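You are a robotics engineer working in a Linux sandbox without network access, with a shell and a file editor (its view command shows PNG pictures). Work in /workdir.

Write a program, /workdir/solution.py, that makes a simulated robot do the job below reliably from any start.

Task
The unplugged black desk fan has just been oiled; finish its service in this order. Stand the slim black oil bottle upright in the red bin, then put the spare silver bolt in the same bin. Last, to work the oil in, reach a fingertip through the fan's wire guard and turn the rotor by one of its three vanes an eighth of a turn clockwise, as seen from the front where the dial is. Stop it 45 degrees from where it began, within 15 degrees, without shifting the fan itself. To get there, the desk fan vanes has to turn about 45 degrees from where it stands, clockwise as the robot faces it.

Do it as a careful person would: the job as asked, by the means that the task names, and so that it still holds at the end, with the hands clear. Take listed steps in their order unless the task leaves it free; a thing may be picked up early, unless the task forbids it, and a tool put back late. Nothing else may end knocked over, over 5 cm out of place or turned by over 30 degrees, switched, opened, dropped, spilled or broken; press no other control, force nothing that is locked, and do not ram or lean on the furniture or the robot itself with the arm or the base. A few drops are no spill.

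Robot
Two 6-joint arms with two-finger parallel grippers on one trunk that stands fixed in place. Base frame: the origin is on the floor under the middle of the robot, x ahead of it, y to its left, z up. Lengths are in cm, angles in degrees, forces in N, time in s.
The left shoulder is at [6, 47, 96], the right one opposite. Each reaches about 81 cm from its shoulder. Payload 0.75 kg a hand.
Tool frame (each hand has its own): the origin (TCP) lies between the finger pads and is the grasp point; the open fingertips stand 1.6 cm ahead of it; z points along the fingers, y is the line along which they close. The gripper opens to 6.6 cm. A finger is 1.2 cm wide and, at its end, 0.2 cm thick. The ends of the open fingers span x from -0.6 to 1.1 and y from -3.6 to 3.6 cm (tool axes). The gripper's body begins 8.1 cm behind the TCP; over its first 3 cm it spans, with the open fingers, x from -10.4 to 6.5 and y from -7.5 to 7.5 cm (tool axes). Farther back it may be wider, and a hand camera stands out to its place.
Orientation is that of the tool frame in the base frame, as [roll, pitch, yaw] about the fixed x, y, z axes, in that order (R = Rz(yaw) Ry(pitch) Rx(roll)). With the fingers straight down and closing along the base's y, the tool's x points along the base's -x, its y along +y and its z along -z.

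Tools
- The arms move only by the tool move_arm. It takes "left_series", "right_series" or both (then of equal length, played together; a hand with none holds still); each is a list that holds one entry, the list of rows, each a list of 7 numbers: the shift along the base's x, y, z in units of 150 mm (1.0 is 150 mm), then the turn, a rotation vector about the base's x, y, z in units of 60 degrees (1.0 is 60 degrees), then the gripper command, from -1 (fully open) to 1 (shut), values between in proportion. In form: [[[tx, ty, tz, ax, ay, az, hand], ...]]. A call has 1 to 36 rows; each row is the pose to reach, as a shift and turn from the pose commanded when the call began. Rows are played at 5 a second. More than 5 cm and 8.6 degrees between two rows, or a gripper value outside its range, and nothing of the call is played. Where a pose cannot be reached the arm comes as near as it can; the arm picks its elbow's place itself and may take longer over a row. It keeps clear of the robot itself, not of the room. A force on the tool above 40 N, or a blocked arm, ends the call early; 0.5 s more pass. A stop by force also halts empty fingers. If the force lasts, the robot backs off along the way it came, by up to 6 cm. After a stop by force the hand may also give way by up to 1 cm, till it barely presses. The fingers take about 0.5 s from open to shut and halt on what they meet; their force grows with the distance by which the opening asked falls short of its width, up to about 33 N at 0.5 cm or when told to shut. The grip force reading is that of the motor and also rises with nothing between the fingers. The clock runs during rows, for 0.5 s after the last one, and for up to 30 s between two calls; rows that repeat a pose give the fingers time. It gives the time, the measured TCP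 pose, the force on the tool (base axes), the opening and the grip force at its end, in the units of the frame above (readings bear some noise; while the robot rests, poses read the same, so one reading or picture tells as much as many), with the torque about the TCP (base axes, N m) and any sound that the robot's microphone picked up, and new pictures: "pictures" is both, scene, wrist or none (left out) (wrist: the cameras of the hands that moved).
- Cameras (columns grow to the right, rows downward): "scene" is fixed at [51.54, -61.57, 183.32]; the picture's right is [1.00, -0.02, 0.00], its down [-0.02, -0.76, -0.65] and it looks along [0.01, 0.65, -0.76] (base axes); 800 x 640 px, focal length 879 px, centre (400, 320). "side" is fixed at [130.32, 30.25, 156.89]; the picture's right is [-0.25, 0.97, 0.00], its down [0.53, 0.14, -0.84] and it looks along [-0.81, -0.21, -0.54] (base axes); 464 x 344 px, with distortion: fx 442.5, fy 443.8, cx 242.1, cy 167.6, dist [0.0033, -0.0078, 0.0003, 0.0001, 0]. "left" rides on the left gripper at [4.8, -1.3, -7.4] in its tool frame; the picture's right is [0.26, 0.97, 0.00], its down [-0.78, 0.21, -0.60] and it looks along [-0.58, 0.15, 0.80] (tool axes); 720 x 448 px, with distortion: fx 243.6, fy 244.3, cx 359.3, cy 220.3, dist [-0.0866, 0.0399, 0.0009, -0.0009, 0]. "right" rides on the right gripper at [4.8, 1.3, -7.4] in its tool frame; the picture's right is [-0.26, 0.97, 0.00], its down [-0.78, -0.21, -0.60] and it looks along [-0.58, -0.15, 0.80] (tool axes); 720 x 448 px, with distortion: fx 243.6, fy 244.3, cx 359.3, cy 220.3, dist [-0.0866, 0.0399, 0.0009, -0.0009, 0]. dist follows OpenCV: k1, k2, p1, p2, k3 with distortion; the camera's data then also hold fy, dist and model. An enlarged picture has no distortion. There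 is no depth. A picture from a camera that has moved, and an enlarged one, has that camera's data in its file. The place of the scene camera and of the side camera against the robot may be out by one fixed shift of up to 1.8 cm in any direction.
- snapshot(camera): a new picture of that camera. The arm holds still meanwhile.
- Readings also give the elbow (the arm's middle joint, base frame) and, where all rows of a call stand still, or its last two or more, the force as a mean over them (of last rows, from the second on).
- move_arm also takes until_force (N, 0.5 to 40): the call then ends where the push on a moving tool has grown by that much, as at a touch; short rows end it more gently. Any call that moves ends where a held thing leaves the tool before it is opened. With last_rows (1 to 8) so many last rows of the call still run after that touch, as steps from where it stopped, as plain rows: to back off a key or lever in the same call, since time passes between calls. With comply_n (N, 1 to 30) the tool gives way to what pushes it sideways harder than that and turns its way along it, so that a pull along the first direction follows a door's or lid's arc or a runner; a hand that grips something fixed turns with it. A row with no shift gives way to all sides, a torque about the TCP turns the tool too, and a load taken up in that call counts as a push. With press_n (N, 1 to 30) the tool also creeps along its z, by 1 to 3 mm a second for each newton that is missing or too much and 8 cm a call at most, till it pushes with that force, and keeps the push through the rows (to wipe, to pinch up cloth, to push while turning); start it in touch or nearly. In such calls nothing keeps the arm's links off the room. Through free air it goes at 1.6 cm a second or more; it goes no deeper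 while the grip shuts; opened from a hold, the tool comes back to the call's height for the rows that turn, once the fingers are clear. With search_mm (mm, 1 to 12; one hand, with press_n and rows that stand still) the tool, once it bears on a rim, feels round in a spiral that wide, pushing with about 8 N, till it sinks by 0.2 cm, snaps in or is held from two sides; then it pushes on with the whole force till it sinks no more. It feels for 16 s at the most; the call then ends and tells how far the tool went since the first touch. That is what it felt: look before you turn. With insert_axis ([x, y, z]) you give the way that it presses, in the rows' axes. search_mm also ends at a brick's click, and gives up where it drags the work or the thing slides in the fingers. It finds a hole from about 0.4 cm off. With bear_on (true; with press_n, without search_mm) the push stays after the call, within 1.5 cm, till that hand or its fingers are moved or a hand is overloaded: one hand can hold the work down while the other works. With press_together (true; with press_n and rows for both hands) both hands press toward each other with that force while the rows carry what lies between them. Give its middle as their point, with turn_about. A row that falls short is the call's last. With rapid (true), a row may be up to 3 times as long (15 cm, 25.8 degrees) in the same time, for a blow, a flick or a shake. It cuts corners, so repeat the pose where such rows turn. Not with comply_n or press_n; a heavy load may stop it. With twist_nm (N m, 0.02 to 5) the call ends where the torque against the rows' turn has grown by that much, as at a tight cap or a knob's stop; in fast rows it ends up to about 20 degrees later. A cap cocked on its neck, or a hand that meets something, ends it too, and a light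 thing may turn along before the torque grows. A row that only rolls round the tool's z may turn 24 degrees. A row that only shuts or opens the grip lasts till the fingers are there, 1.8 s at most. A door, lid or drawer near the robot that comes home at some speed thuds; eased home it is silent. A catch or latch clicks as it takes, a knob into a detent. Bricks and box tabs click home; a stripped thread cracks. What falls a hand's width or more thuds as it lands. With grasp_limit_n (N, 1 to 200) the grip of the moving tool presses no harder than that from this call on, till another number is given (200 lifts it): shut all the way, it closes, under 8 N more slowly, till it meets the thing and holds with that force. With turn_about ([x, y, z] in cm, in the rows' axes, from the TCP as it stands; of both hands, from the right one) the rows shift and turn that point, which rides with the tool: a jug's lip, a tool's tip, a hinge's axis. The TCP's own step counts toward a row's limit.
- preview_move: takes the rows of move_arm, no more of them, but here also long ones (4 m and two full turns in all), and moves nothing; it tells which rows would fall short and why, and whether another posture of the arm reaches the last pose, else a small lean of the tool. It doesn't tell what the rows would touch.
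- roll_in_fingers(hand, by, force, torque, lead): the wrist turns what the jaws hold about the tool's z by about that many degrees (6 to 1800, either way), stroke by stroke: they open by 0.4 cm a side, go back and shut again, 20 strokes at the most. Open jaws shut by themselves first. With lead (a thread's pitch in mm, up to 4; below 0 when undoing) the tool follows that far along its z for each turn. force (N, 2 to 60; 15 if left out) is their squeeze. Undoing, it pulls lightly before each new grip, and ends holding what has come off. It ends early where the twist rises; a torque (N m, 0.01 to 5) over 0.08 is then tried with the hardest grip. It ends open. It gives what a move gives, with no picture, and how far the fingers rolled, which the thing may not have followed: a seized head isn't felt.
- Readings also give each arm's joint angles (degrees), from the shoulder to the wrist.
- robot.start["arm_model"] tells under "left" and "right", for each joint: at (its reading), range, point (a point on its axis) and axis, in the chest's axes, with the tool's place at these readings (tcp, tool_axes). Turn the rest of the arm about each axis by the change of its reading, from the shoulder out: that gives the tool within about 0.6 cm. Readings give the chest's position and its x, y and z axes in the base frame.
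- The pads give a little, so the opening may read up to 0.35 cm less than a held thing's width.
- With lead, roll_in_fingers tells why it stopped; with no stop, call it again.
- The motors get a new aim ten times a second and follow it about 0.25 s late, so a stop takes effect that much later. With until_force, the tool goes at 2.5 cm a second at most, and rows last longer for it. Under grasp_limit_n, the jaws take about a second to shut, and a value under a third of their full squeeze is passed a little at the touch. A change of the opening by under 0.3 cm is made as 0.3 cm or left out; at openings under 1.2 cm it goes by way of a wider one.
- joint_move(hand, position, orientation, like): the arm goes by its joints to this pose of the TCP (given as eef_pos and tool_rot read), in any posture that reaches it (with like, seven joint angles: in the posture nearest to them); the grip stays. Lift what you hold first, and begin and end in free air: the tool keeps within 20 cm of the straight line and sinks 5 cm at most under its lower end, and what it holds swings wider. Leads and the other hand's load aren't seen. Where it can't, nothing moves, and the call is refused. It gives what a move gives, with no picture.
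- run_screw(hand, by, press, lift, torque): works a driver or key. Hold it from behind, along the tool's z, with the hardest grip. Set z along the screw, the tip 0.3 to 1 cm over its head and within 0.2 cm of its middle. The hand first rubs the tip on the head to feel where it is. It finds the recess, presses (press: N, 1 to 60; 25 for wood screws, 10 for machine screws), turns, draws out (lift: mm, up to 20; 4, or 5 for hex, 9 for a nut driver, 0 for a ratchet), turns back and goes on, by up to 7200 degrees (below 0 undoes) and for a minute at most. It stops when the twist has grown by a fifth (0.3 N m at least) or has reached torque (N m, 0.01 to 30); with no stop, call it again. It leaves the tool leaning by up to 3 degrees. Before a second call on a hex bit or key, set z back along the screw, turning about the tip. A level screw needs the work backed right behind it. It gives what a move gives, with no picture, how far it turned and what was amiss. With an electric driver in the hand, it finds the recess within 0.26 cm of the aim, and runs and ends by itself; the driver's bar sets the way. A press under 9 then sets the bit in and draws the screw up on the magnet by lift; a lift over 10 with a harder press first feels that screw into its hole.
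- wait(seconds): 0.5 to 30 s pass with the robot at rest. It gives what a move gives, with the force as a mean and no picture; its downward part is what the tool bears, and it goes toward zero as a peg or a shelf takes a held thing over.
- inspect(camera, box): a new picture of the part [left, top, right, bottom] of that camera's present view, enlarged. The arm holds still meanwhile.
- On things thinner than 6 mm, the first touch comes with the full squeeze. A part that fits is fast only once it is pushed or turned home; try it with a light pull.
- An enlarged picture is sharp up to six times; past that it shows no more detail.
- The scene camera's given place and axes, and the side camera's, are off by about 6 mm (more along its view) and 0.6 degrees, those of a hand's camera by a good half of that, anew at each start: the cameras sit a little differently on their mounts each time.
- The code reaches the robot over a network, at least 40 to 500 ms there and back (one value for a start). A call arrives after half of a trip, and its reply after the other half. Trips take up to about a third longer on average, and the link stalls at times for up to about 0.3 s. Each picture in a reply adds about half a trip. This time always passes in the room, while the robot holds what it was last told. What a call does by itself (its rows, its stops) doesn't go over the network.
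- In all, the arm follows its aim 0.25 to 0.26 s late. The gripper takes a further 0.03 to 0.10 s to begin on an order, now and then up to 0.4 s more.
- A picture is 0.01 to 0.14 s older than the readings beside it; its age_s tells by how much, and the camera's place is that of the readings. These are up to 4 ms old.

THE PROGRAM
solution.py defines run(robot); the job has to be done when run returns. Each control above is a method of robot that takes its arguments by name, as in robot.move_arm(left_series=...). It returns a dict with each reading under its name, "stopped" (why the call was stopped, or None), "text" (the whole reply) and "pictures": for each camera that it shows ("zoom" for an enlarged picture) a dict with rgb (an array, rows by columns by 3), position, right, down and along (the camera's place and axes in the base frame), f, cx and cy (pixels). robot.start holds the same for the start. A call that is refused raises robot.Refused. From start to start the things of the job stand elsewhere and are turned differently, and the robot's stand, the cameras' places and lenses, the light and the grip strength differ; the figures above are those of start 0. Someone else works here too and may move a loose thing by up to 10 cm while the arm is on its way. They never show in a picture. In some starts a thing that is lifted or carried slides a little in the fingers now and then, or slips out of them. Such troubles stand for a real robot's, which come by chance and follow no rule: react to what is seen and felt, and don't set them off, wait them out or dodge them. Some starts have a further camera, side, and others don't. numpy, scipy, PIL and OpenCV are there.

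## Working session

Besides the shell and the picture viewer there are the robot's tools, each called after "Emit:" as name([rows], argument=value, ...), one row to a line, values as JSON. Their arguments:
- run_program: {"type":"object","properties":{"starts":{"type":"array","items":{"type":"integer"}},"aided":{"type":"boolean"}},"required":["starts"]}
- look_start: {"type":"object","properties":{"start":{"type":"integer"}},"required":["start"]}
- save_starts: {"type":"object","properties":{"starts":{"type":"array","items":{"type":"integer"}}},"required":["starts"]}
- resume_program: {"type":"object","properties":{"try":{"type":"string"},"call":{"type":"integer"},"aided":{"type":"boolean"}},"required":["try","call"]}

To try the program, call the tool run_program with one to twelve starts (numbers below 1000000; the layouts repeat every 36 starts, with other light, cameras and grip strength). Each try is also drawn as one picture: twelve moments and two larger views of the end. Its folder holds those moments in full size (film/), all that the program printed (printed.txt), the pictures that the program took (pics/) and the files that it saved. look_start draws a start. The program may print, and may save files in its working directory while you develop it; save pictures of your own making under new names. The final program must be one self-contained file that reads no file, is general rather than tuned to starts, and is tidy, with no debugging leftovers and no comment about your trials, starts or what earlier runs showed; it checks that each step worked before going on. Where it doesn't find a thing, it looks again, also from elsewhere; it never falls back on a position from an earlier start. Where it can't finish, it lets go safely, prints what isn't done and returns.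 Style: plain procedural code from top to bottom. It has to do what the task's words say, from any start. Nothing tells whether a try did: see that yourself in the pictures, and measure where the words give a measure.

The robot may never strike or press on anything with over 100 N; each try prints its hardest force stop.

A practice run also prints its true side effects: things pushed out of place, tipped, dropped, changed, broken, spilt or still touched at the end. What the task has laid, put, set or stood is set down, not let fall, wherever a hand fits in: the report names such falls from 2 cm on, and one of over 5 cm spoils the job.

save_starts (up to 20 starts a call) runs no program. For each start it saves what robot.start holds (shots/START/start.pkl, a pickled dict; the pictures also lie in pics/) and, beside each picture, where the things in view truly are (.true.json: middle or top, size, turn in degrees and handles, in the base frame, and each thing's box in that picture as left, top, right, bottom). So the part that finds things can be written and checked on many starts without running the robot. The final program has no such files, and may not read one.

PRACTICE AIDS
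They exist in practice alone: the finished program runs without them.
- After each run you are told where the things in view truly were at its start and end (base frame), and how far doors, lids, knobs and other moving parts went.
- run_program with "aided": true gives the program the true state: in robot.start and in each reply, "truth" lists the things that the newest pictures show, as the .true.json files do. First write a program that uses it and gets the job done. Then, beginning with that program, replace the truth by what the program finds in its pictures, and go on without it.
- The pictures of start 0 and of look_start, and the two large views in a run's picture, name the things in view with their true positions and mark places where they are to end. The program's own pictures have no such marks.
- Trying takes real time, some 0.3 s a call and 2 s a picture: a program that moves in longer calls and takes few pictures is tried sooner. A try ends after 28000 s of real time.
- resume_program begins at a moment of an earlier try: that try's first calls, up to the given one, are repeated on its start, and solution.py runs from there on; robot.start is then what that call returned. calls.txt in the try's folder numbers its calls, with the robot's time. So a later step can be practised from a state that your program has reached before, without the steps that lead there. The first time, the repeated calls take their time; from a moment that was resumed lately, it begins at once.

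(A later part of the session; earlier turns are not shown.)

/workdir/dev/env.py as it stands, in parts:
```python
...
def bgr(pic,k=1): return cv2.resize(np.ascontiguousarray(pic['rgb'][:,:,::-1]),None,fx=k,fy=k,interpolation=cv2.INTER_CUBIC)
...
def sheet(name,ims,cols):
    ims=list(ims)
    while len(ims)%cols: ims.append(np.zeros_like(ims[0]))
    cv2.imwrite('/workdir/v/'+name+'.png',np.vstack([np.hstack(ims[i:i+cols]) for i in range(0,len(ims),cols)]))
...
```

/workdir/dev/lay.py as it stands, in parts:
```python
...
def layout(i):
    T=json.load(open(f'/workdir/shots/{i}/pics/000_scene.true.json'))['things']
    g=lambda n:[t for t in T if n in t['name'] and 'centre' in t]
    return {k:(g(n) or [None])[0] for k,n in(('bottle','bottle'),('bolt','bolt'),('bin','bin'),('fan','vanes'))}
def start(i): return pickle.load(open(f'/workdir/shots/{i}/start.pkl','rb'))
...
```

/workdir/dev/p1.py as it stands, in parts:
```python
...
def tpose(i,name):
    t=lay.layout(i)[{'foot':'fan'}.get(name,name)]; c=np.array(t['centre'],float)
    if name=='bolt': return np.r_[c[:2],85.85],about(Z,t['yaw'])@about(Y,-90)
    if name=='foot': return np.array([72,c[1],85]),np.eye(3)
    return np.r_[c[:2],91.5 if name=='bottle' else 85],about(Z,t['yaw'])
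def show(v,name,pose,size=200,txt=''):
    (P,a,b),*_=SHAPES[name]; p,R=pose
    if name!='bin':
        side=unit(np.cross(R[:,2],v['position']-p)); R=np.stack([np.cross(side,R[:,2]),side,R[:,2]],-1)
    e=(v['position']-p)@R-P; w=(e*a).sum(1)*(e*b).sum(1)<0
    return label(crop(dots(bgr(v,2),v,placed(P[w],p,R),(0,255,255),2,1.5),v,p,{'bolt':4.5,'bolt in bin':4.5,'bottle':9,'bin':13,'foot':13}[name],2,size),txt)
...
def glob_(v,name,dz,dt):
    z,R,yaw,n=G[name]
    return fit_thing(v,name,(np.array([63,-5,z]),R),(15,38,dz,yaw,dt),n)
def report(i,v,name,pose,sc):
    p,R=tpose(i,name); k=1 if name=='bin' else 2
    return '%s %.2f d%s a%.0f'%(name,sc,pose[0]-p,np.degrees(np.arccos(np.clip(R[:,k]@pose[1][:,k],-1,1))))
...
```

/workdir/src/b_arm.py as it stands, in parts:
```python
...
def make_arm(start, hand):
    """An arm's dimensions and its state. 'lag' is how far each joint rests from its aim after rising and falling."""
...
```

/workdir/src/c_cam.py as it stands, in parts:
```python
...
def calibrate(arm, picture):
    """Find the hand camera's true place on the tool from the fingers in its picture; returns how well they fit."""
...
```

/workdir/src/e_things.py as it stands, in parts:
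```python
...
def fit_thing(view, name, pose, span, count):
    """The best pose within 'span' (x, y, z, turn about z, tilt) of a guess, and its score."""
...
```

```bash
cd /workdir && cat src/f_plan.py && cat dev/x14.py dev/xlib.py
```

```text
# ---------------------------------------------------------------- planning
# 'world' holds the pose of each thing that has been found. A 'hold' is a thing's middle and axis in the tool frame.

RODS = {"bottle": dict(radius=1.75, half=5.2, grip=(0.3, 0, 0.2), along=(1.6, 0.8), opening=(5.2, 6.6), slope=50,
                        widths=(2.9, 3.9)),
        "bolt": dict(radius=0.85, half=2.2, grip=(0.32, 0, 0.85), along=(0, 1.6), opening=(2.4, 3.6), slope=32,
                      widths=(0.5, 2.1))}
STANDING = 6.5
BLOCKED = 5
FOOT_TO_RIM = np.array([-3.6, 0, 26.5])

# Balls (x, y, z, radius) that fill a finger, counted from its pad, and the rest of the hand.
FINGER_BALLS = np.array([(0.3, 0.2, 1.1, 0.5), (-0.35, 0.65, -0.5, 0.55), (0.7, 0.65, -0.5, 0.55), (-0.8, 1.2, -2.5, 0.9),
                         (0.8, 1.2, -2.5, 0.9), (-1.3, 1.8, -5, 1.3), (0.3, 1.8, -5, 1.3), (2, 1.8, -5, 1.3),
                         (0, 2, -7.5, 2.2), (0, 1.9, -10, 2.5)])
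HAND_BALLS = np.array([(0, 0, -11, 4), (0, 0, -15, 3.6), (0, 0, -20, 3.6), (-5, 0, -12, 2), (-8.6, 0, -11.3, 3),
                       (5, 0, -8.3, 1.9)])


def box_distance(a, b):
    return np.hypot(np.maximum(a, 0), np.maximum(b, 0)) + np.minimum(np.maximum(a, b), 0)


def distance(name, pose, points):
    """How far points are from a thing; the foot stands for the whole fan."""
    x, y, z = np.moveaxis((points - pose[0]) @ pose[1], -1, 0)
    if name == "bin":
        wall = box_distance(np.abs(x) - BIN[0] + 0.15, np.abs(y) - BIN[1] + 0.15)
        return box_distance(np.abs(wall) - 0.15, z - BIN[2])
    if name == "foot":
        guard = box_distance(np.abs(x - FOOT_TO_RIM[0]) - 1.5, np.hypot(y, z - FOOT_TO_RIM[2]) - 10.5) - 3
        columns = [box_distance(np.hypot(x - at, y) - r, z - h) for at, r, h in ((0, 10.3, 1.5), (-6.3, 3.5, 5.7), (6, 7, 34))]
        return np.min([guard] + columns, 0)
    return np.sqrt(x * x + y * y + np.maximum(np.abs(z) - RODS[name]["half"], 0) ** 2) - RODS[name]["radius"]


def tight(room):
    """Falls from 1 toward 0 as room grows, and is BLOCKED or more where next to none is left."""
    return np.where(room > 0.2, np.exp(-np.abs(room)), BLOCKED + 1 - room)


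def strain(arm, world, q, opening, load=None, landing=False):
    """How near the arm, and its load (name, hold), come to limits and things."""
    elbow, wrist, p, R = linkage(arm, q)
    finger = FINGER_BALLS + [0, opening / 2, 0, 0]
    balls = np.r_[finger, finger * [1, -1, 1, 1], HAND_BALLS]
    centres = [placed(balls[:, :3], p, R), wrist[..., None, :] + np.c_[[0.2, 0.4, 0.65]] * (elbow - wrist)[..., None, :]]
    radii, may_land = np.r_[balls[:, 3], 3.6, 3.6, 3], np.r_[balls[:, 2] > -1, 0, 0, 0]
    if load:
        rod, (middle, axis) = RODS[load[0]], load[1]
        centres.append(placed(middle[..., None, :] + np.c_[np.linspace(-1, 1, 5)] * rod["half"] * axis[..., None, :], p, R))
        radii, may_land = np.r_[radii, [rod["radius"]] * 5], np.r_[may_land, [1] * 5]
    centres = np.concatenate(centres, -2)
    total = tight(joint_margin(arm, q) / 9)
    total += tight((centres[..., 2] - radii - world["table"] + 4 * landing * may_land).min(-1) / 0.8)
    for name, scale in (("foot", 1.3), ("bin", 0.8), ("bottle", 0.9), ("bolt", 0.7)):
        if name in world:
            total += tight((distance(name, world[name], centres) - radii).min(-1) / scale)
    return total


def without(world, name):
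    return {key: value for key, value in world.items() if key != name}


def apply(R, v):
    return (R @ v[..., None])[..., 0]


def aimed(arm, point, out, side, spin):
    """A tool rotation: leaning from straight down, away from the shoulder and sideways, then spun about the fingers."""
    to_point = point - arm["shoulder"]
    lean = turn(np.stack([side, -out, 0 * out], -1))
    return about(Z, angle(to_point[..., 1], to_point[..., 0])) @ lean @ about(Y, 180) @ about(Z, spin)


def taking(arm, name, middle, axis, along, *aim):
    """The tool pose that closes the fingers squarely on a thing, 'along' from its middle, and the hold that gives."""
    R = aimed(arm, middle, *aim)
    closing = unit(np.cross(R[..., 2], axis) + 1e-9)
    closing = closing * np.where((closing * R[..., 1]).sum(-1, keepdims=True) < 0, -1, 1)
    R = np.stack([np.cross(closing, R[..., 2]), closing, R[..., 2]], -1)
    held_axis = apply(np.swapaxes(R, -1, -2), axis)
    hold = RODS[name]["grip"] - along[..., None] * held_axis, held_axis
    return (middle - apply(R, hold[0]), R), hold


def leaving(arm, world, name, hold, in_bin, u, v, gap, *aim):
    """The tool pose that leaves a thing at (u, v) in the bin or on the table; its middle and axis, and its fall to rest."""
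    p, frame = (world["bin"][0] + 0.3 * Z, world["bin"][1]) if in_bin else (world["table"] * Z, np.eye(3))
    point, up = p + np.stack([u, v, 0 * u], -1) @ frame.T, frame[:, 2]
    R = aimed(arm, point, *aim)
    axis = apply(R, hold[1])
    if name == "bottle":
        R = turn(unit(np.cross(axis, up) + 1e-9) * np.degrees(np.arccos((axis @ up).clip(-1, 1)))[..., None]) @ R
        axis, rest, fall = 0 * axis + up, STANDING, 0 * gap
    else:
        rest, fall = RODS[name]["radius"], gap + 2.3 * np.abs(axis @ up)
    middle = point + (rest + fall)[..., None] * up
    return (middle - apply(R, hold[0]), R), middle, axis, fall


def station_cost(arm, world, name, pose, hold, takes):
    """How tight it is to take a thing or leave it at a tool pose, and to come and go with it and without."""
    (p, R), rod = pose, RODS[name]
    empty = inverse(arm, p - np.multiply.outer([0, 2.5, 5, 8, 13], R[..., 2]), R)
    laden = inverse(arm, p + np.array([0, 3, 7])[:, None, None] * Z, R)
    cost = np.r_[strain(arm, world, empty, rod["opening"][takes], landing=True),
                 strain(arm, world, laden, rod["widths"][1], (name, hold), landing=True)].max(0)
    if takes:
        slope = np.degrees(np.arccos(-R[..., 2, 2].clip(-1, 1)))
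        cost += 2.5 * R[..., 2, 1] ** 2 + 0.1 * (slope / rod["slope"]) ** 3 + tight((0.95 - np.abs(hold[1][:, 2])) / 0.03)
        cost += tight((hold[1][:, 2] < 0.3) * 9.0) * (name == "bottle")
    return cost


def plan_carry(arm, world, name, partner=None, hold=None, guess=None):
    """Choose a hold, unless one is given, and a spot: in the bin, or on the table where the partner arm can take over."""
    others, rod = without(world, name), RODS[name]
    grip = [rod["along"], (30, 50), (0, 50), (0, 180)]
    spot = [(0, 4.2), (0, 6.4), (1, 1)] if partner is None else [(TABLE_FRONT + 8, 5), (0, 18), (0, 0)]
    middle, span = np.array(grip + spot + grip[1:] + grip).T

    def cost(x):
        total, held = 0, hold
        if hold is None:
            pose, held = taking(arm, name, world[name][0], world[name][1][:, 2], *x.T[:4])
            total += station_cost(arm, others, name, pose, held, True) + 0.02 * (x[:, 0] - rod["along"][0]) ** 2
        pose, place, axis, fall = leaving(arm, world, name, held, partner is None, *x.T[4:10])
        total += station_cost(arm, others, name, pose, held, False) + 0.12 * fall ** 2 + 0.1 * x[:, 6]
        if partner is not None:
            if name == "bolt":
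                place, axis = place - fall[:, None] * Z, unit(axis * [1, 1, 0] + 1e-9)
            total += station_cost(partner, others, name, *taking(partner, name, place, axis, *x.T[10:]), True)
            total += 0.5 * tight((place[:, 0] - TABLE_FRONT - 2.5) / 1.5) + 0.15 * fall ** 2
        elif name == "bottle":
            total += 0.6 - 0.1 * norm(x[:, 4:6]) - 0.04 * (place - world["bin"][0]) @ [1, -1, 0]
        return total

    if guess is not None:
        low, high = np.maximum(guess - span / 4, middle - span), np.minimum(guess + span / 4, middle + span)
        middle, span = (low + high) / 2, (high - low) / 2
    x, least = search(cost, middle, span, 4000 if guess is None else 500, 70 if guess is None else 30)
    return dict(arm=arm, partner=partner, x=x, cost=least)


def run(robot):
    arm=make_arm(robot.start,'right'); print('cal',calibrate(arm,robot.start['pictures']['right']))
    fan=(np.array(truth(robot.start,'vanes')['centre']),np.eye(3)); log=[]
    def go(a,tilt,d,wide=False,tag='',learn=0.7):
        nonlocal fan
        goal=slot_pose(fan,a,tilt,d,0); ok=move(robot,arm,goal,step=0.5 if learn<.5 else 1,look=True,learn=learn)
        p,R=arm['pose']; e=R.T@(p+R@TIP-goal[0]-goal[1]@TIP)
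        fan,sc=fit_guard(hand_view(arm),fan,p+R@TIP,(2.5,.8) if wide else (.8,.25),(6,3,2,1.3) if wide else (3,2,1.3),300 if wide else 30)
        t=truth(arm['reply'],'vanes'); tip,ax,g=gaps(fan,arm['pose'])
        print(tag,'' if ok else 'STOP','a %d d %.1f'%(a,d),'err',e,'sc %.2f'%sc,'tip',tip,'ax %.1f'%ax,'gaps',g,'fan',fan[0],'true',t['pivot'],t['axis'],t['now'])
        log.append((tag,(a,tilt,d),arm['pose'],fan,sc,arm['reply']))
        return t['now']
    q=inverse(arm,*slot_pose(fan,12,45,-9,0)); play(robot,arm,np.linspace(arm['q'],q,25)[1:])
    go(12,45,-6,True); go(12,45,-3,True)
    for d in(-1.5,0,1): go(12,45,d,tag='in')
    go(10,45,1.8,tag='in',learn=0); go(8,45,2.5,tag='in',learn=0)
    for a in np.arange(4,-45,-4):
        if go(a,45,2.5,tag='cw',learn=0)>45: break
    for d in(1.8,1,-1,-4): go(a,45,d,tag='out',learn=0)
    pickle.dump((arm['mount'],log),open('log.pkl','wb'))
import pickle
np.set_printoptions(precision=2,suppress=True,linewidth=200)
TIP=np.array([.32,3.37,1.6]); FAX=np.array([0,-sind(14.7),cosd(14.7)]); FN=np.array([0,-cosd(14.7),-sind(14.7)])
def truth(r,name): return [t for t in r['truth'] if name in t['name'] and 'centre' in t][0]
def section(fan,pts):
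    Q=(np.array(pts)-fan[0])@fan[1]; return np.stack([Q[...,0],np.hypot(Q[...,1],Q[...,2]),angle(Q[...,2],-Q[...,1])],-1)
def slot_pose(fan,a,tilt,d,side,M=(-2.78,11.87)):
    z=cosd(tilt)*X-sind(tilt)*outward(a); x=-outward(a+90); R=np.column_stack([x,np.cross(z,x),z])
    return fan[0]+fan[1]@(M[0]*X+M[1]*outward(a)+R@(d*FAX+side*FN-TIP)),fan[1]@R
def gaps(fan,pose):
    p,R=pose; tip=section(fan,p+R@TIP); back=section(fan,p+R@(TIP-3*FAX)); ax=angle(back[1]-tip[1],tip[0]-back[0])
    u=np.array([cosd(ax),-sind(ax)]); n=np.array([sind(ax),cosd(ax)]); D=np.array([-3.4,11.45])-tip[:2]; C=np.array([-2.16,12.29])-tip[:2]
    return tip,ax,np.array([-D@n-.09+.158*D@u,C@n-.09+.158*C@u])
```

```bash
cd /workdir && cat dev/env.py dev/lay.py dev/p1.py dev/q1.py dev/x15.py
```

```text
"""dev environment: loads src/*.py into one namespace"""
import glob,pickle,json,sys,time
sys.path.insert(0,'/workdir/dev')
for _f in sorted(glob.glob('/workdir/src/[a-z]_*.py')): exec(compile(open(_f).read(),_f,'exec'))
import lay
np.set_printoptions(precision=2,suppress=True,linewidth=200)
def bgr(pic,k=1): return cv2.resize(np.ascontiguousarray(pic['rgb'][:,:,::-1]),None,fx=k,fy=k,interpolation=cv2.INTER_CUBIC)
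def dots(m,pic,P,col=(0,0,255),k=1,r=1):
    for u in project(pic,P).reshape(-1,2):
        if np.abs(u).max()<3000: cv2.circle(m,tuple(int(v*16) for v in u*k-.5),int(r*16),col,-1,cv2.LINE_AA,4)
    return m
def crop(m,pic,p,half,k=1,size=None):
    u=(project(pic,p)*k).astype(int); h=int(half*k*pic['f']/norm(np.array(p)-pic['position']))
    c=cv2.getRectSubPix(m,(2*h,2*h),(float(u[0]),float(u[1])))
    return cv2.resize(c,(size,size),interpolation=cv2.INTER_CUBIC) if size else c
def sheet(name,ims,cols):
    ims=list(ims)
    while len(ims)%cols: ims.append(np.zeros_like(ims[0]))
    cv2.imwrite('/workdir/v/'+name+'.png',np.vstack([np.hstack(ims[i:i+cols]) for i in range(0,len(ims),cols)]))
def label(m,s): cv2.putText(m,str(s),(4,14),0,0.45,(0,255,255),1,cv2.LINE_AA); return m
import json,pickle,numpy as np
def layout(i):
    T=json.load(open(f'/workdir/shots/{i}/pics/000_scene.true.json'))['things']
    g=lambda n:[t for t in T if n in t['name'] and 'centre' in t]
    return {k:(g(n) or [None])[0] for k,n in(('bottle','bottle'),('bolt','bolt'),('bin','bin'),('fan','vanes'))}
def start(i): return pickle.load(open(f'/workdir/shots/{i}/start.pkl','rb'))
if __name__=='__main__':
    for i in range(20):
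        L=layout(i); s=start(i)
        print(i,*[f"{k} {L[k]['centre'][:2]} {L[k].get('yaw','')}" if L[k] else f'{k} none' for k in L],s['chest position'],list(s['pictures']))
from env import *
def tpose(i,name):
    t=lay.layout(i)[{'foot':'fan'}.get(name,name)]; c=np.array(t['centre'],float)
    if name=='bolt': return np.r_[c[:2],85.85],about(Z,t['yaw'])@about(Y,-90)
    if name=='foot': return np.array([72,c[1],85]),np.eye(3)
    return np.r_[c[:2],91.5 if name=='bottle' else 85],about(Z,t['yaw'])
def show(v,name,pose,size=200,txt=''):
    (P,a,b),*_=SHAPES[name]; p,R=pose
    if name!='bin':
        side=unit(np.cross(R[:,2],v['position']-p)); R=np.stack([np.cross(side,R[:,2]),side,R[:,2]],-1)
    e=(v['position']-p)@R-P; w=(e*a).sum(1)*(e*b).sum(1)<0
    return label(crop(dots(bgr(v,2),v,placed(P[w],p,R),(0,255,255),2,1.5),v,p,{'bolt':4.5,'bolt in bin':4.5,'bottle':9,'bin':13,'foot':13}[name],2,size),txt)
G={'bottle':(91.5,np.eye(3),0,6000),'bolt':(86.05,LYING,90,30000),'bin':(85,np.eye(3),180,6000),'foot':(85,np.eye(3),0,3000)}
def glob_(v,name,dz,dt):
    z,R,yaw,n=G[name]
    return fit_thing(v,name,(np.array([63,-5,z]),R),(15,38,dz,yaw,dt),n)
def report(i,v,name,pose,sc):
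    p,R=tpose(i,name); k=1 if name=='bin' else 2
    return '%s %.2f d%s a%.0f'%(name,sc,pose[0]-p,np.degrees(np.arccos(np.clip(R[:,k]@pose[1][:,k],-1,1))))
if __name__=='__main__':
    ims={n:[] for n in G}
    for i in range(20):
        v=lay.start(i)['pictures']['scene']; out=[]
        for name in G:
            t=time.time(); pose,sc=glob_(v,name,.3,.3); out.append(report(i,v,name,pose,sc)); ims[name].append(show(v,name,pose,180,'%d %.2f'%(i,sc)))
        print(i,' | '.join(out),'%.1fs'%(time.time()-t))
    sheet('m',sum(ims.values(),[]),10)
from env import *
import p1
def world_of(i):
    w={n:p1.tpose(i,n) for n in('bottle','bolt','bin','foot')}; w['foot']=(w['foot'][0]+.9*X,np.eye(3)); w['table']=85.; return w
def tell(pl,w,name):
    a=pl['arm']; x=pl['x']; t,hold=taking(a,name,w[name][0],w[name][1][:,2],*x[:4]); l,mid,ax,fall=leaving(a,w,name,hold,pl['partner'] is None,*x[4:10])
    sl=lambda R:np.degrees(np.arccos(-R[2,2])); pl['spot']=(mid-fall*Z,ax); q1,q2=inverse(a,*t),inverse(a,*l)
    return '%s%s %.2f'%(a['hand'][0].upper(),'>' if pl['partner'] else '',pl['cost']),'al %.1f sl %d/%d rl %d/%d spin %d/%d bend %d/%d %s gap %.1f fall %.1f'%(x[0],sl(t[1]),sl(l[1]),57*t[1][2,1],57*l[1][2,1],q1[5],q2[5],q1[2]-a['crank'],q2[2]-a['crank'],x[4:6].round(1),x[6],fall)
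if __name__=='__main__':
  s=lay.start(0); L,Rr=make_arm(s,'left'),make_arm(s,'right')
  for i in map(int,sys.argv[1:]):
    w=world_of(i)
    for name in('bottle','bolt'):
        for leg in range(2):
            t=time.time(); P=[plan_carry(L,w,name),plan_carry(Rr,w,name)]; best=min(P,key=lambda p:p['cost'])
            if best['cost']>{'bottle':1.0,'bolt':1.6}[name] and leg==0:
                P.append(plan_carry(Rr,w,name,L)); best=min(P,key=lambda p:p['cost'])
            print(i,name,*tell(best,w,name),*[tell(p,w,name)[0] for p in P if p is not best and p['cost']<5])
            ax=unit(best['spot'][1]*([1,1,0] if name=='bolt' else 1)); w[name]=(best['spot'][0],np.c_[ax,ax,ax] if 0 else Rotation.align_vectors([ax],[Z])[0].as_matrix())
            if not best['partner']: break
import pickle
def truth(r,name): return [t for t in r['truth'] if name in t['name'] and 'centre' in t][0]
def tool(head,tilt): return about(Z,head)@about(Y,180-tilt)
def run(robot):
    log=[]; arms={h:make_arm(robot.start,h) for h in('left','right')}
    for h,arm in arms.items():
        s=1 if h=='left' else -1
        calibrate(arm,robot.start['pictures'][h])
        q=inverse(arm,np.array([42,s*20,110.]),tool(-s*25,25)); print(q)
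        play(robot,arm,np.linspace(arm['q'],q,15)[1:],look=True); arm['park']=q
        log.append(('survey',h,hand_view(arm),arm['pose'],arm['reply']['truth']))
    def zoom(cam,pic,c,half,tag,arm=None):
        u=project(pic,c); k=half*pic['f']/norm(c-pic['position']); H,W=pic['rgb'].shape[:2]
        r=robot.inspect(camera=cam,box=[int(max(0,u[0]-k*W/H)),int(max(0,u[1]-k)),int(min(W,u[0]+k*W/H)),int(min(H,u[1]+k))])
        z=r['pictures']['zoom']; log.append((tag,cam,hand_view(arm,z) if arm else z,arm and arm['pose'],r['truth']))
    if robot.start['time_s']==0 and 'side' in robot.start['pictures'] and abs(truth(robot.start,'bottle')['centre'][1]+7)<.1:
      for name,half in(('bottle',10),('bolt',8),('bin',14)):
        c=np.array(truth(robot.start,name)['centre']); zoom('scene',robot.start['pictures']['scene'],c,half,name)
    for name,h,tilt,back,half in(('bottle','right',55,13,9),('bolt','right',25,11,5),('bin','left',30,20,0)):
        arm=arms[h]; c=np.array(truth(robot.start,name)['centre']); d=c-arm['shoulder']; R=tool(angle(d[1],d[0]),tilt)
        if name=='bolt' and norm(c-truth(robot.start,'bottle')['centre'])<14: back=20
        q=inverse(arm,c+(2*Z if name=='bottle' else 0)-back*R[:,2],R)
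        play(robot,arm,np.linspace(arm['q'],q,12)[1:],look=True); v=hand_view(arm)
        log.append((name,h,v,arm['pose'],arm['reply']['truth']))
        if half: zoom(h,v,c,half,name+'z',arm)
        play(robot,arm,np.linspace(arm['q'],arm['park'],12)[1:])
    pickle.dump(log,open('log.pkl','wb'))
```

```bash
cd /workdir && cat > dev/p2.py <<'EOF'
from env import *
import p1
ims=[]
for i in (13,0,3,5):
    log=pickle.load(open(f'/workdir/runs/016_start{i}/log.pkl','rb'))
    for tag,cam,v,pose,tr in log:
        if cam=='scene': continue
        if tag=='survey':
            out=[]
            for name in p1.G:
                t=time.time(); ps,sc=p1.glob_(v,name,2.5,5); out.append(p1.report(i,v,name,ps,sc)); ims.append(p1.show(v,name,ps,160,'%d %s %.2f'%(i,cam[0],sc)))
            print(i,tag,cam,' | '.join(out))
        else:
            name=tag.rstrip('z'); tp=p1.tpose(i,name)
            ps,sc=fit_thing(v,name,tp,(4,4,2.5,{'bottle':0,'bolt':15,'bin':15}[name],5),2000)
            print(i,tag,cam,p1.report(i,v,name,ps,sc)); ims.append(p1.show(v,name,ps,160,'%d %s %.2f'%(i,tag,sc)))
sheet('m',ims,13)
EOF
cd dev && time python3 p2.py
```

```text
13 survey left bottle 0.25 d[ 2.45 -1.36  0.13] a2 | bolt -0.07 d[  5.34 -24.52   0.46] a173 | bin 0.49 d[ 2.97 -0.45 -1.03] a3 | foot 0.02 d[-8.17  8.66 -1.28] a1
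13 survey right bottle 0.37 d[-0.48 -0.35 -1.05] a4 | bolt 0.17 d[-0.08 -0.48  0.73] a176 | bin 0.19 d[-0.84  1.69 -1.54] a74 | foot 0.22 d[0.55 1.14 1.36] a2
13 bottle right bottle 0.34 d[ 0.68  0.07 -0.92] a6
13 bottlez right bottle 0.38 d[ 0.36 -0.29 -0.89] a5
13 bolt right bolt 0.36 d[ 0.48 -0.22 -0.44] a5
13 boltz right bolt 0.35 d[ 0.25 -0.32 -0.14] a3
13 bin left bin 0.59 d[ 0.5  -0.47 -0.25] a4
0 survey left bottle 0.40 d[ 1.56  0.52 -0.48] a3 | bolt 0.20 d[0.89 1.28 0.73] a178 | bin 0.43 d[2.71 1.53 0.29] a3 | foot 0.04 d[ 4.33  3.21 -0.28] a4
0 survey right bottle 0.03 d[-0.12  0.05 -1.83] a2 | bolt 0.42 d[ 0.78 -0.11 -0.56] a178 | bin 0.21 d[ 0.69  3.02 -2.35] a81 | foot 0.23 d[0.53 0.23 1.59] a3
0 bottle right bottle 0.42 d[ 0.51  0.61 -0.82] a4
0 bottlez right bottle 0.45 d[ 0.17  0.31 -0.75] a5
0 bolt right bolt 0.43 d[ 0.75  0.25 -0.65] a1
0 boltz right bolt 0.45 d[ 0.45  0.   -0.23] a1
0 bin left bin 0.58 d[ 0.85  0.75 -0.46] a2
3 survey left bottle 0.30 d[ 2.06 -0.86 -0.06] a1 | bolt 0.21 d[ 3.1  -2.69 -1.33] a171 | bin 0.59 d[ 1.09 -0.04 -0.05] a3 | foot 0.06 d[-9.27  9.82 -0.21] a2
3 survey right bottle 0.33 d[ 2.62 -2.5  -1.91] a7 | bolt 0.20 d[ 2.57 -4.16  0.49] a169 | bin 0.26 d[ 1.38 -4.86 -2.46] a10 | foot 0.13 d[ 5.96 -2.22 -0.49] a2
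3 bottle right bottle 0.34 d[-0.79  2.4  -2.5 ] a6
3 bottlez right bottle 0.38 d[-0.79  2.31 -2.41] a7
3 bolt right bolt 0.28 d[ 1.95 -2.26 -2.5 ] a13
3 boltz right bolt 0.33 d[ 1.26 -2.12 -1.41] a15
3 bin left bin 0.54 d[ 0.79 -0.12 -0.22] a2
5 survey left bottle 0.16 d[-3.7 34.2 -1.2] a3 | bolt 0.04 d[ 0.25 -3.72  0.24] a16 | bin 0.53 d[ 0.09 -1.48  0.03] a1 | foot 0.02 d[-23.99  57.86  -0.42] a4
5 survey right bottle 0.31 d[ 0.41 -0.7  -1.12] a1 | bolt 0.21 d[ 1.24 -1.21 -2.13] a5 | bin 0.41 d[ 0.93 -0.5  -1.26] a3 | foot 0.22 d[-0.57 -1.31  0.3 ] a1
5 bottle right bottle 0.26 d[ 0.56  0.18 -1.29] a1
5 bottlez right bottle 0.29 d[ 0.35  0.09 -1.23] a2
5 bolt right bolt 0.30 d[ 1.04 -0.16 -1.29] a2
5 boltz right bolt 0.41 d[ 1.96  0.05 -2.09] a2
5 bin left bin 0.58 d[ 0.06 -0.8   0.3 ] a0
real	0m11.784s
user	0m11.737s
sys	0m0.584s
```

View /workdir/v/m.png

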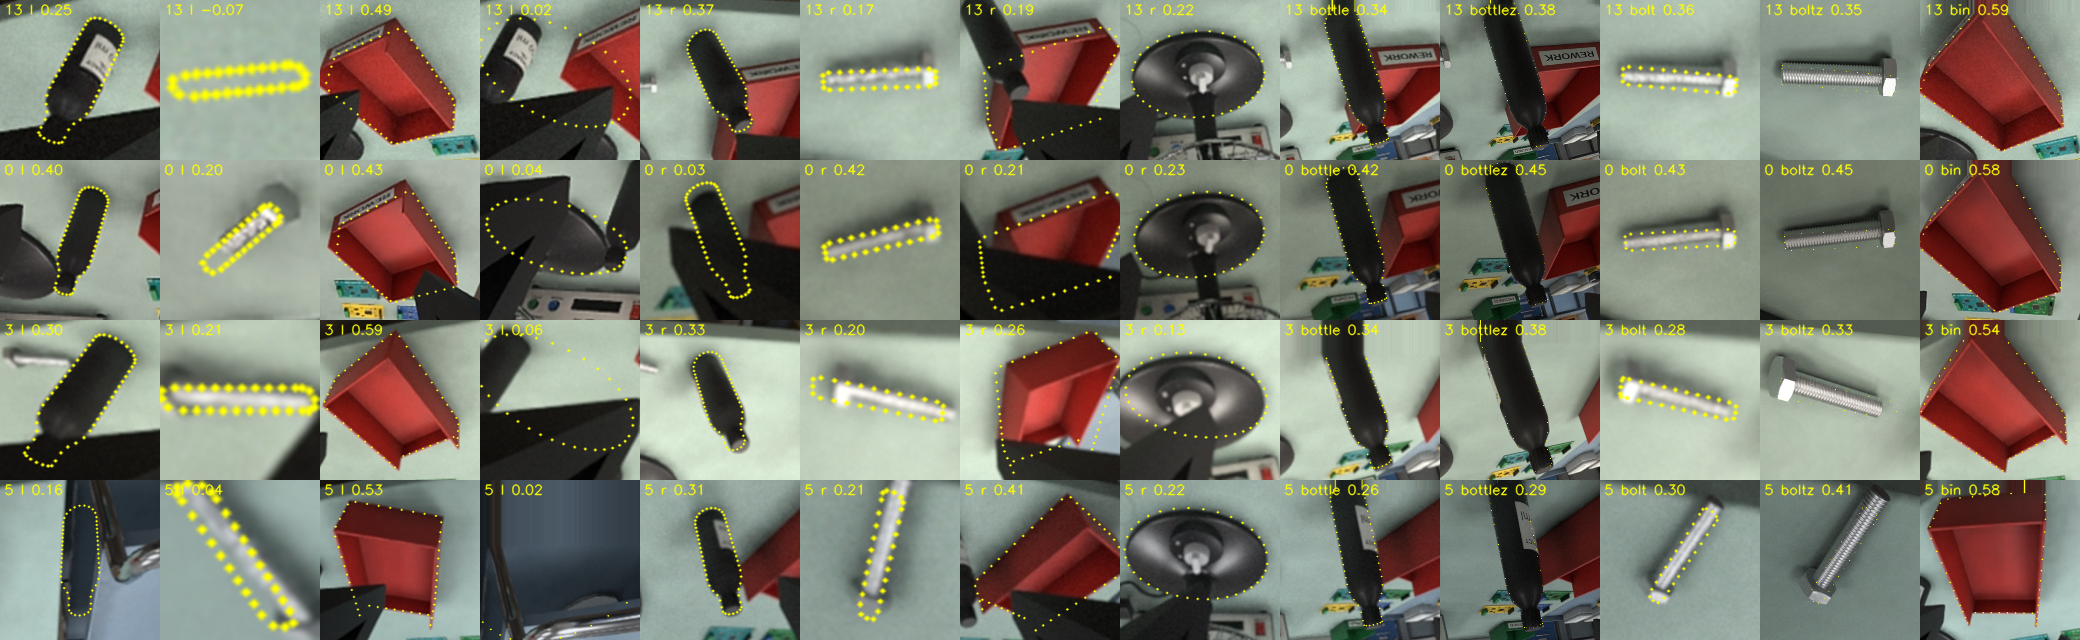

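```bash
cd /workdir/dev && cat > t6.py <<'EOF'
from env import *
print({k:{str(lay.layout(i)[k].get('size')) for i in range(20)} for k in('bottle','bolt','bin','fan')})
print(lay.layout(0))
for i in range(20):
    s=lay.start(i); o=[]
    for h in('left','right'):
        a=make_arm(s,h); sc=calibrate(a,s['pictures'][h]); o.append('%.2f %s %s'%(sc,a['mount']['position'],a['mount']['along']))
    print(i,*o)
EOF
python3 t6.py
```

```text
{'bottle': {'[3.5, 3.5, 13.0]'}, 'bolt': {'[5.8, 2.0, 1.7]'}, 'bin': {'[11.5, 16.0, 6.0]'}, 'fan': {'None'}}
{'bottle': {'name': 'sealed contact oil bottle', 'centre': [61.9, 5.4, 91.5], 'size': [3.5, 3.5, 13.0], 'yaw': 70.0, 'tilt': 0, 'foot_top_z': [85.0, 98.0], 'box': [443, 343, 474, 417]}, 'bolt': {'name': 'bolt', 'centre': [55.5, -8.7, 85.9], 'size': [5.8, 2.0, 1.7], 'yaw': -67.0, 'tilt': 0, 'foot_top_z': [85.0, 86.7], 'box': [395, 476, 425, 521]}, 'bin': {'name': 'rework bin', 'centre': [66.0, 20.6, 88.0], 'size': [11.5, 16.0, 6.0], 'yaw': -60.0, 'tilt': 0, 'foot_top_z': [85.0, 91.0], 'box': [412, 249, 550, 362]}, 'fan': {'name': 'desk fan vanes', 'centre': [69.3, -15.0, 111.5], 'moves': 'turns', 'axis': [1.0, 0.0, 0.0], 'pivot': [72.0, -15.0, 111.5], 'now': -0.0, 'shut_open': [0.0, 180.0], 'box': [524, 310, 605, 546]}}
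0 1.75 [ 4.78 -1.18 -6.99] [-0.58  0.16  0.8 ] 1.42 [ 5.4   1.37 -7.6 ] [-0.58 -0.15  0.8 ]
1 1.66 [ 5.24 -1.14 -7.19] [-0.58  0.15  0.8 ] 1.41 [ 4.98  1.49 -7.61] [-0.59 -0.16  0.79]
2 1.62 [ 4.48 -1.01 -6.99] [-0.58  0.15  0.8 ] 1.26 [ 4.89  1.31 -7.33] [-0.58 -0.16  0.8 ]
3 1.50 [ 4.75 -1.17 -7.04] [-0.58  0.15  0.8 ] 1.42 [ 4.94  1.17 -7.1 ] [-0.58 -0.15  0.8 ]
4 1.51 [ 4.65 -1.33 -7.24] [-0.58  0.15  0.8 ] 1.17 [ 4.86  1.29 -6.88] [-0.58 -0.15  0.8 ]
5 1.60 [ 4.91 -1.41 -8.14] [-0.58  0.16  0.8 ] 1.29 [ 4.91  1.26 -7.17] [-0.58 -0.15  0.8 ]
6 1.63 [ 4.89 -1.27 -7.39] [-0.58  0.16  0.8 ] 1.39 [ 4.21  1.27 -6.88] [-0.58 -0.16  0.8 ]
7 1.68 [ 4.41 -1.5  -7.33] [-0.58  0.16  0.8 ] 1.48 [ 4.97  1.2  -7.55] [-0.58 -0.16  0.8 ]
8 1.66 [ 5.16 -1.62 -7.52] [-0.58  0.15  0.8 ] 1.46 [ 4.98  1.35 -7.79] [-0.58 -0.16  0.8 ]
9 1.69 [ 4.85 -0.88 -7.27] [-0.58  0.15  0.8 ] 1.42 [ 4.64  1.31 -6.76] [-0.58 -0.15  0.8 ]
10 1.72 [ 4.76 -1.11 -7.05] [-0.58  0.15  0.8 ] 1.23 [ 4.28  1.19 -6.53] [-0.58 -0.15  0.8 ]
11 1.71 [ 5.03 -1.07 -7.39] [-0.58  0.16  0.8 ] 1.71 [ 5.01  1.27 -7.19] [-0.58 -0.15  0.8 ]
12 1.57 [ 5.07 -1.48 -7.6 ] [-0.58  0.16  0.8 ] 1.52 [ 5.22  1.66 -7.49] [-0.58 -0.15  0.8 ]
13 1.58 [ 5.24 -1.33 -7.4 ] [-0.58  0.16  0.8 ] 1.54 [ 4.53  1.23 -6.72] [-0.58 -0.15  0.8 ]
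14 1.54 [ 4.5  -1.13 -6.97] [-0.58  0.15  0.8 ] 1.56 [ 5.18  1.33 -7.07] [-0.58 -0.15  0.8 ]
15 1.48 [ 4.19 -1.3  -6.79] [-0.58  0.16  0.8 ] 1.52 [ 4.88  0.99 -7.49] [-0.59 -0.15  0.79]
16 1.58 [ 5.02 -1.21 -7.65] [-0.58  0.16  0.8 ] 1.53 [ 5.41  1.34 -7.64] [-0.58 -0.15  0.8 ]
17 1.56 [ 5.06 -1.16 -7.8 ] [-0.58  0.15  0.8 ] 1.42 [ 4.85  1.5  -8.07] [-0.58 -0.16  0.8 ]
18 1.69 [ 4.94 -0.88 -6.78] [-0.58  0.16  0.8 ] 1.43 [ 5.05  1.43 -7.93] [-0.58 -0.15  0.8 ]
19 1.39 [ 4.76 -1.03 -7.3 ] [-0.58  0.16  0.8 ] 1.33 [ 4.41  1.29 -6.75] [-0.58 -0.16  0.8 ]
```

```bash
cd /workdir/dev && cat > t7.py <<'EOF'
from env import *
ims=[]
for i in (13,0,3,5):
    log=pickle.load(open(f'/workdir/runs/016_start{i}/log.pkl','rb'))
    for tag,cam,v,pose,tr in log:
        if tag=='survey' and cam=='right': ims.append(bgr(v))
sheet('m',ims,2)
EOF
python3 t7.py
```

```text
(no output)
```

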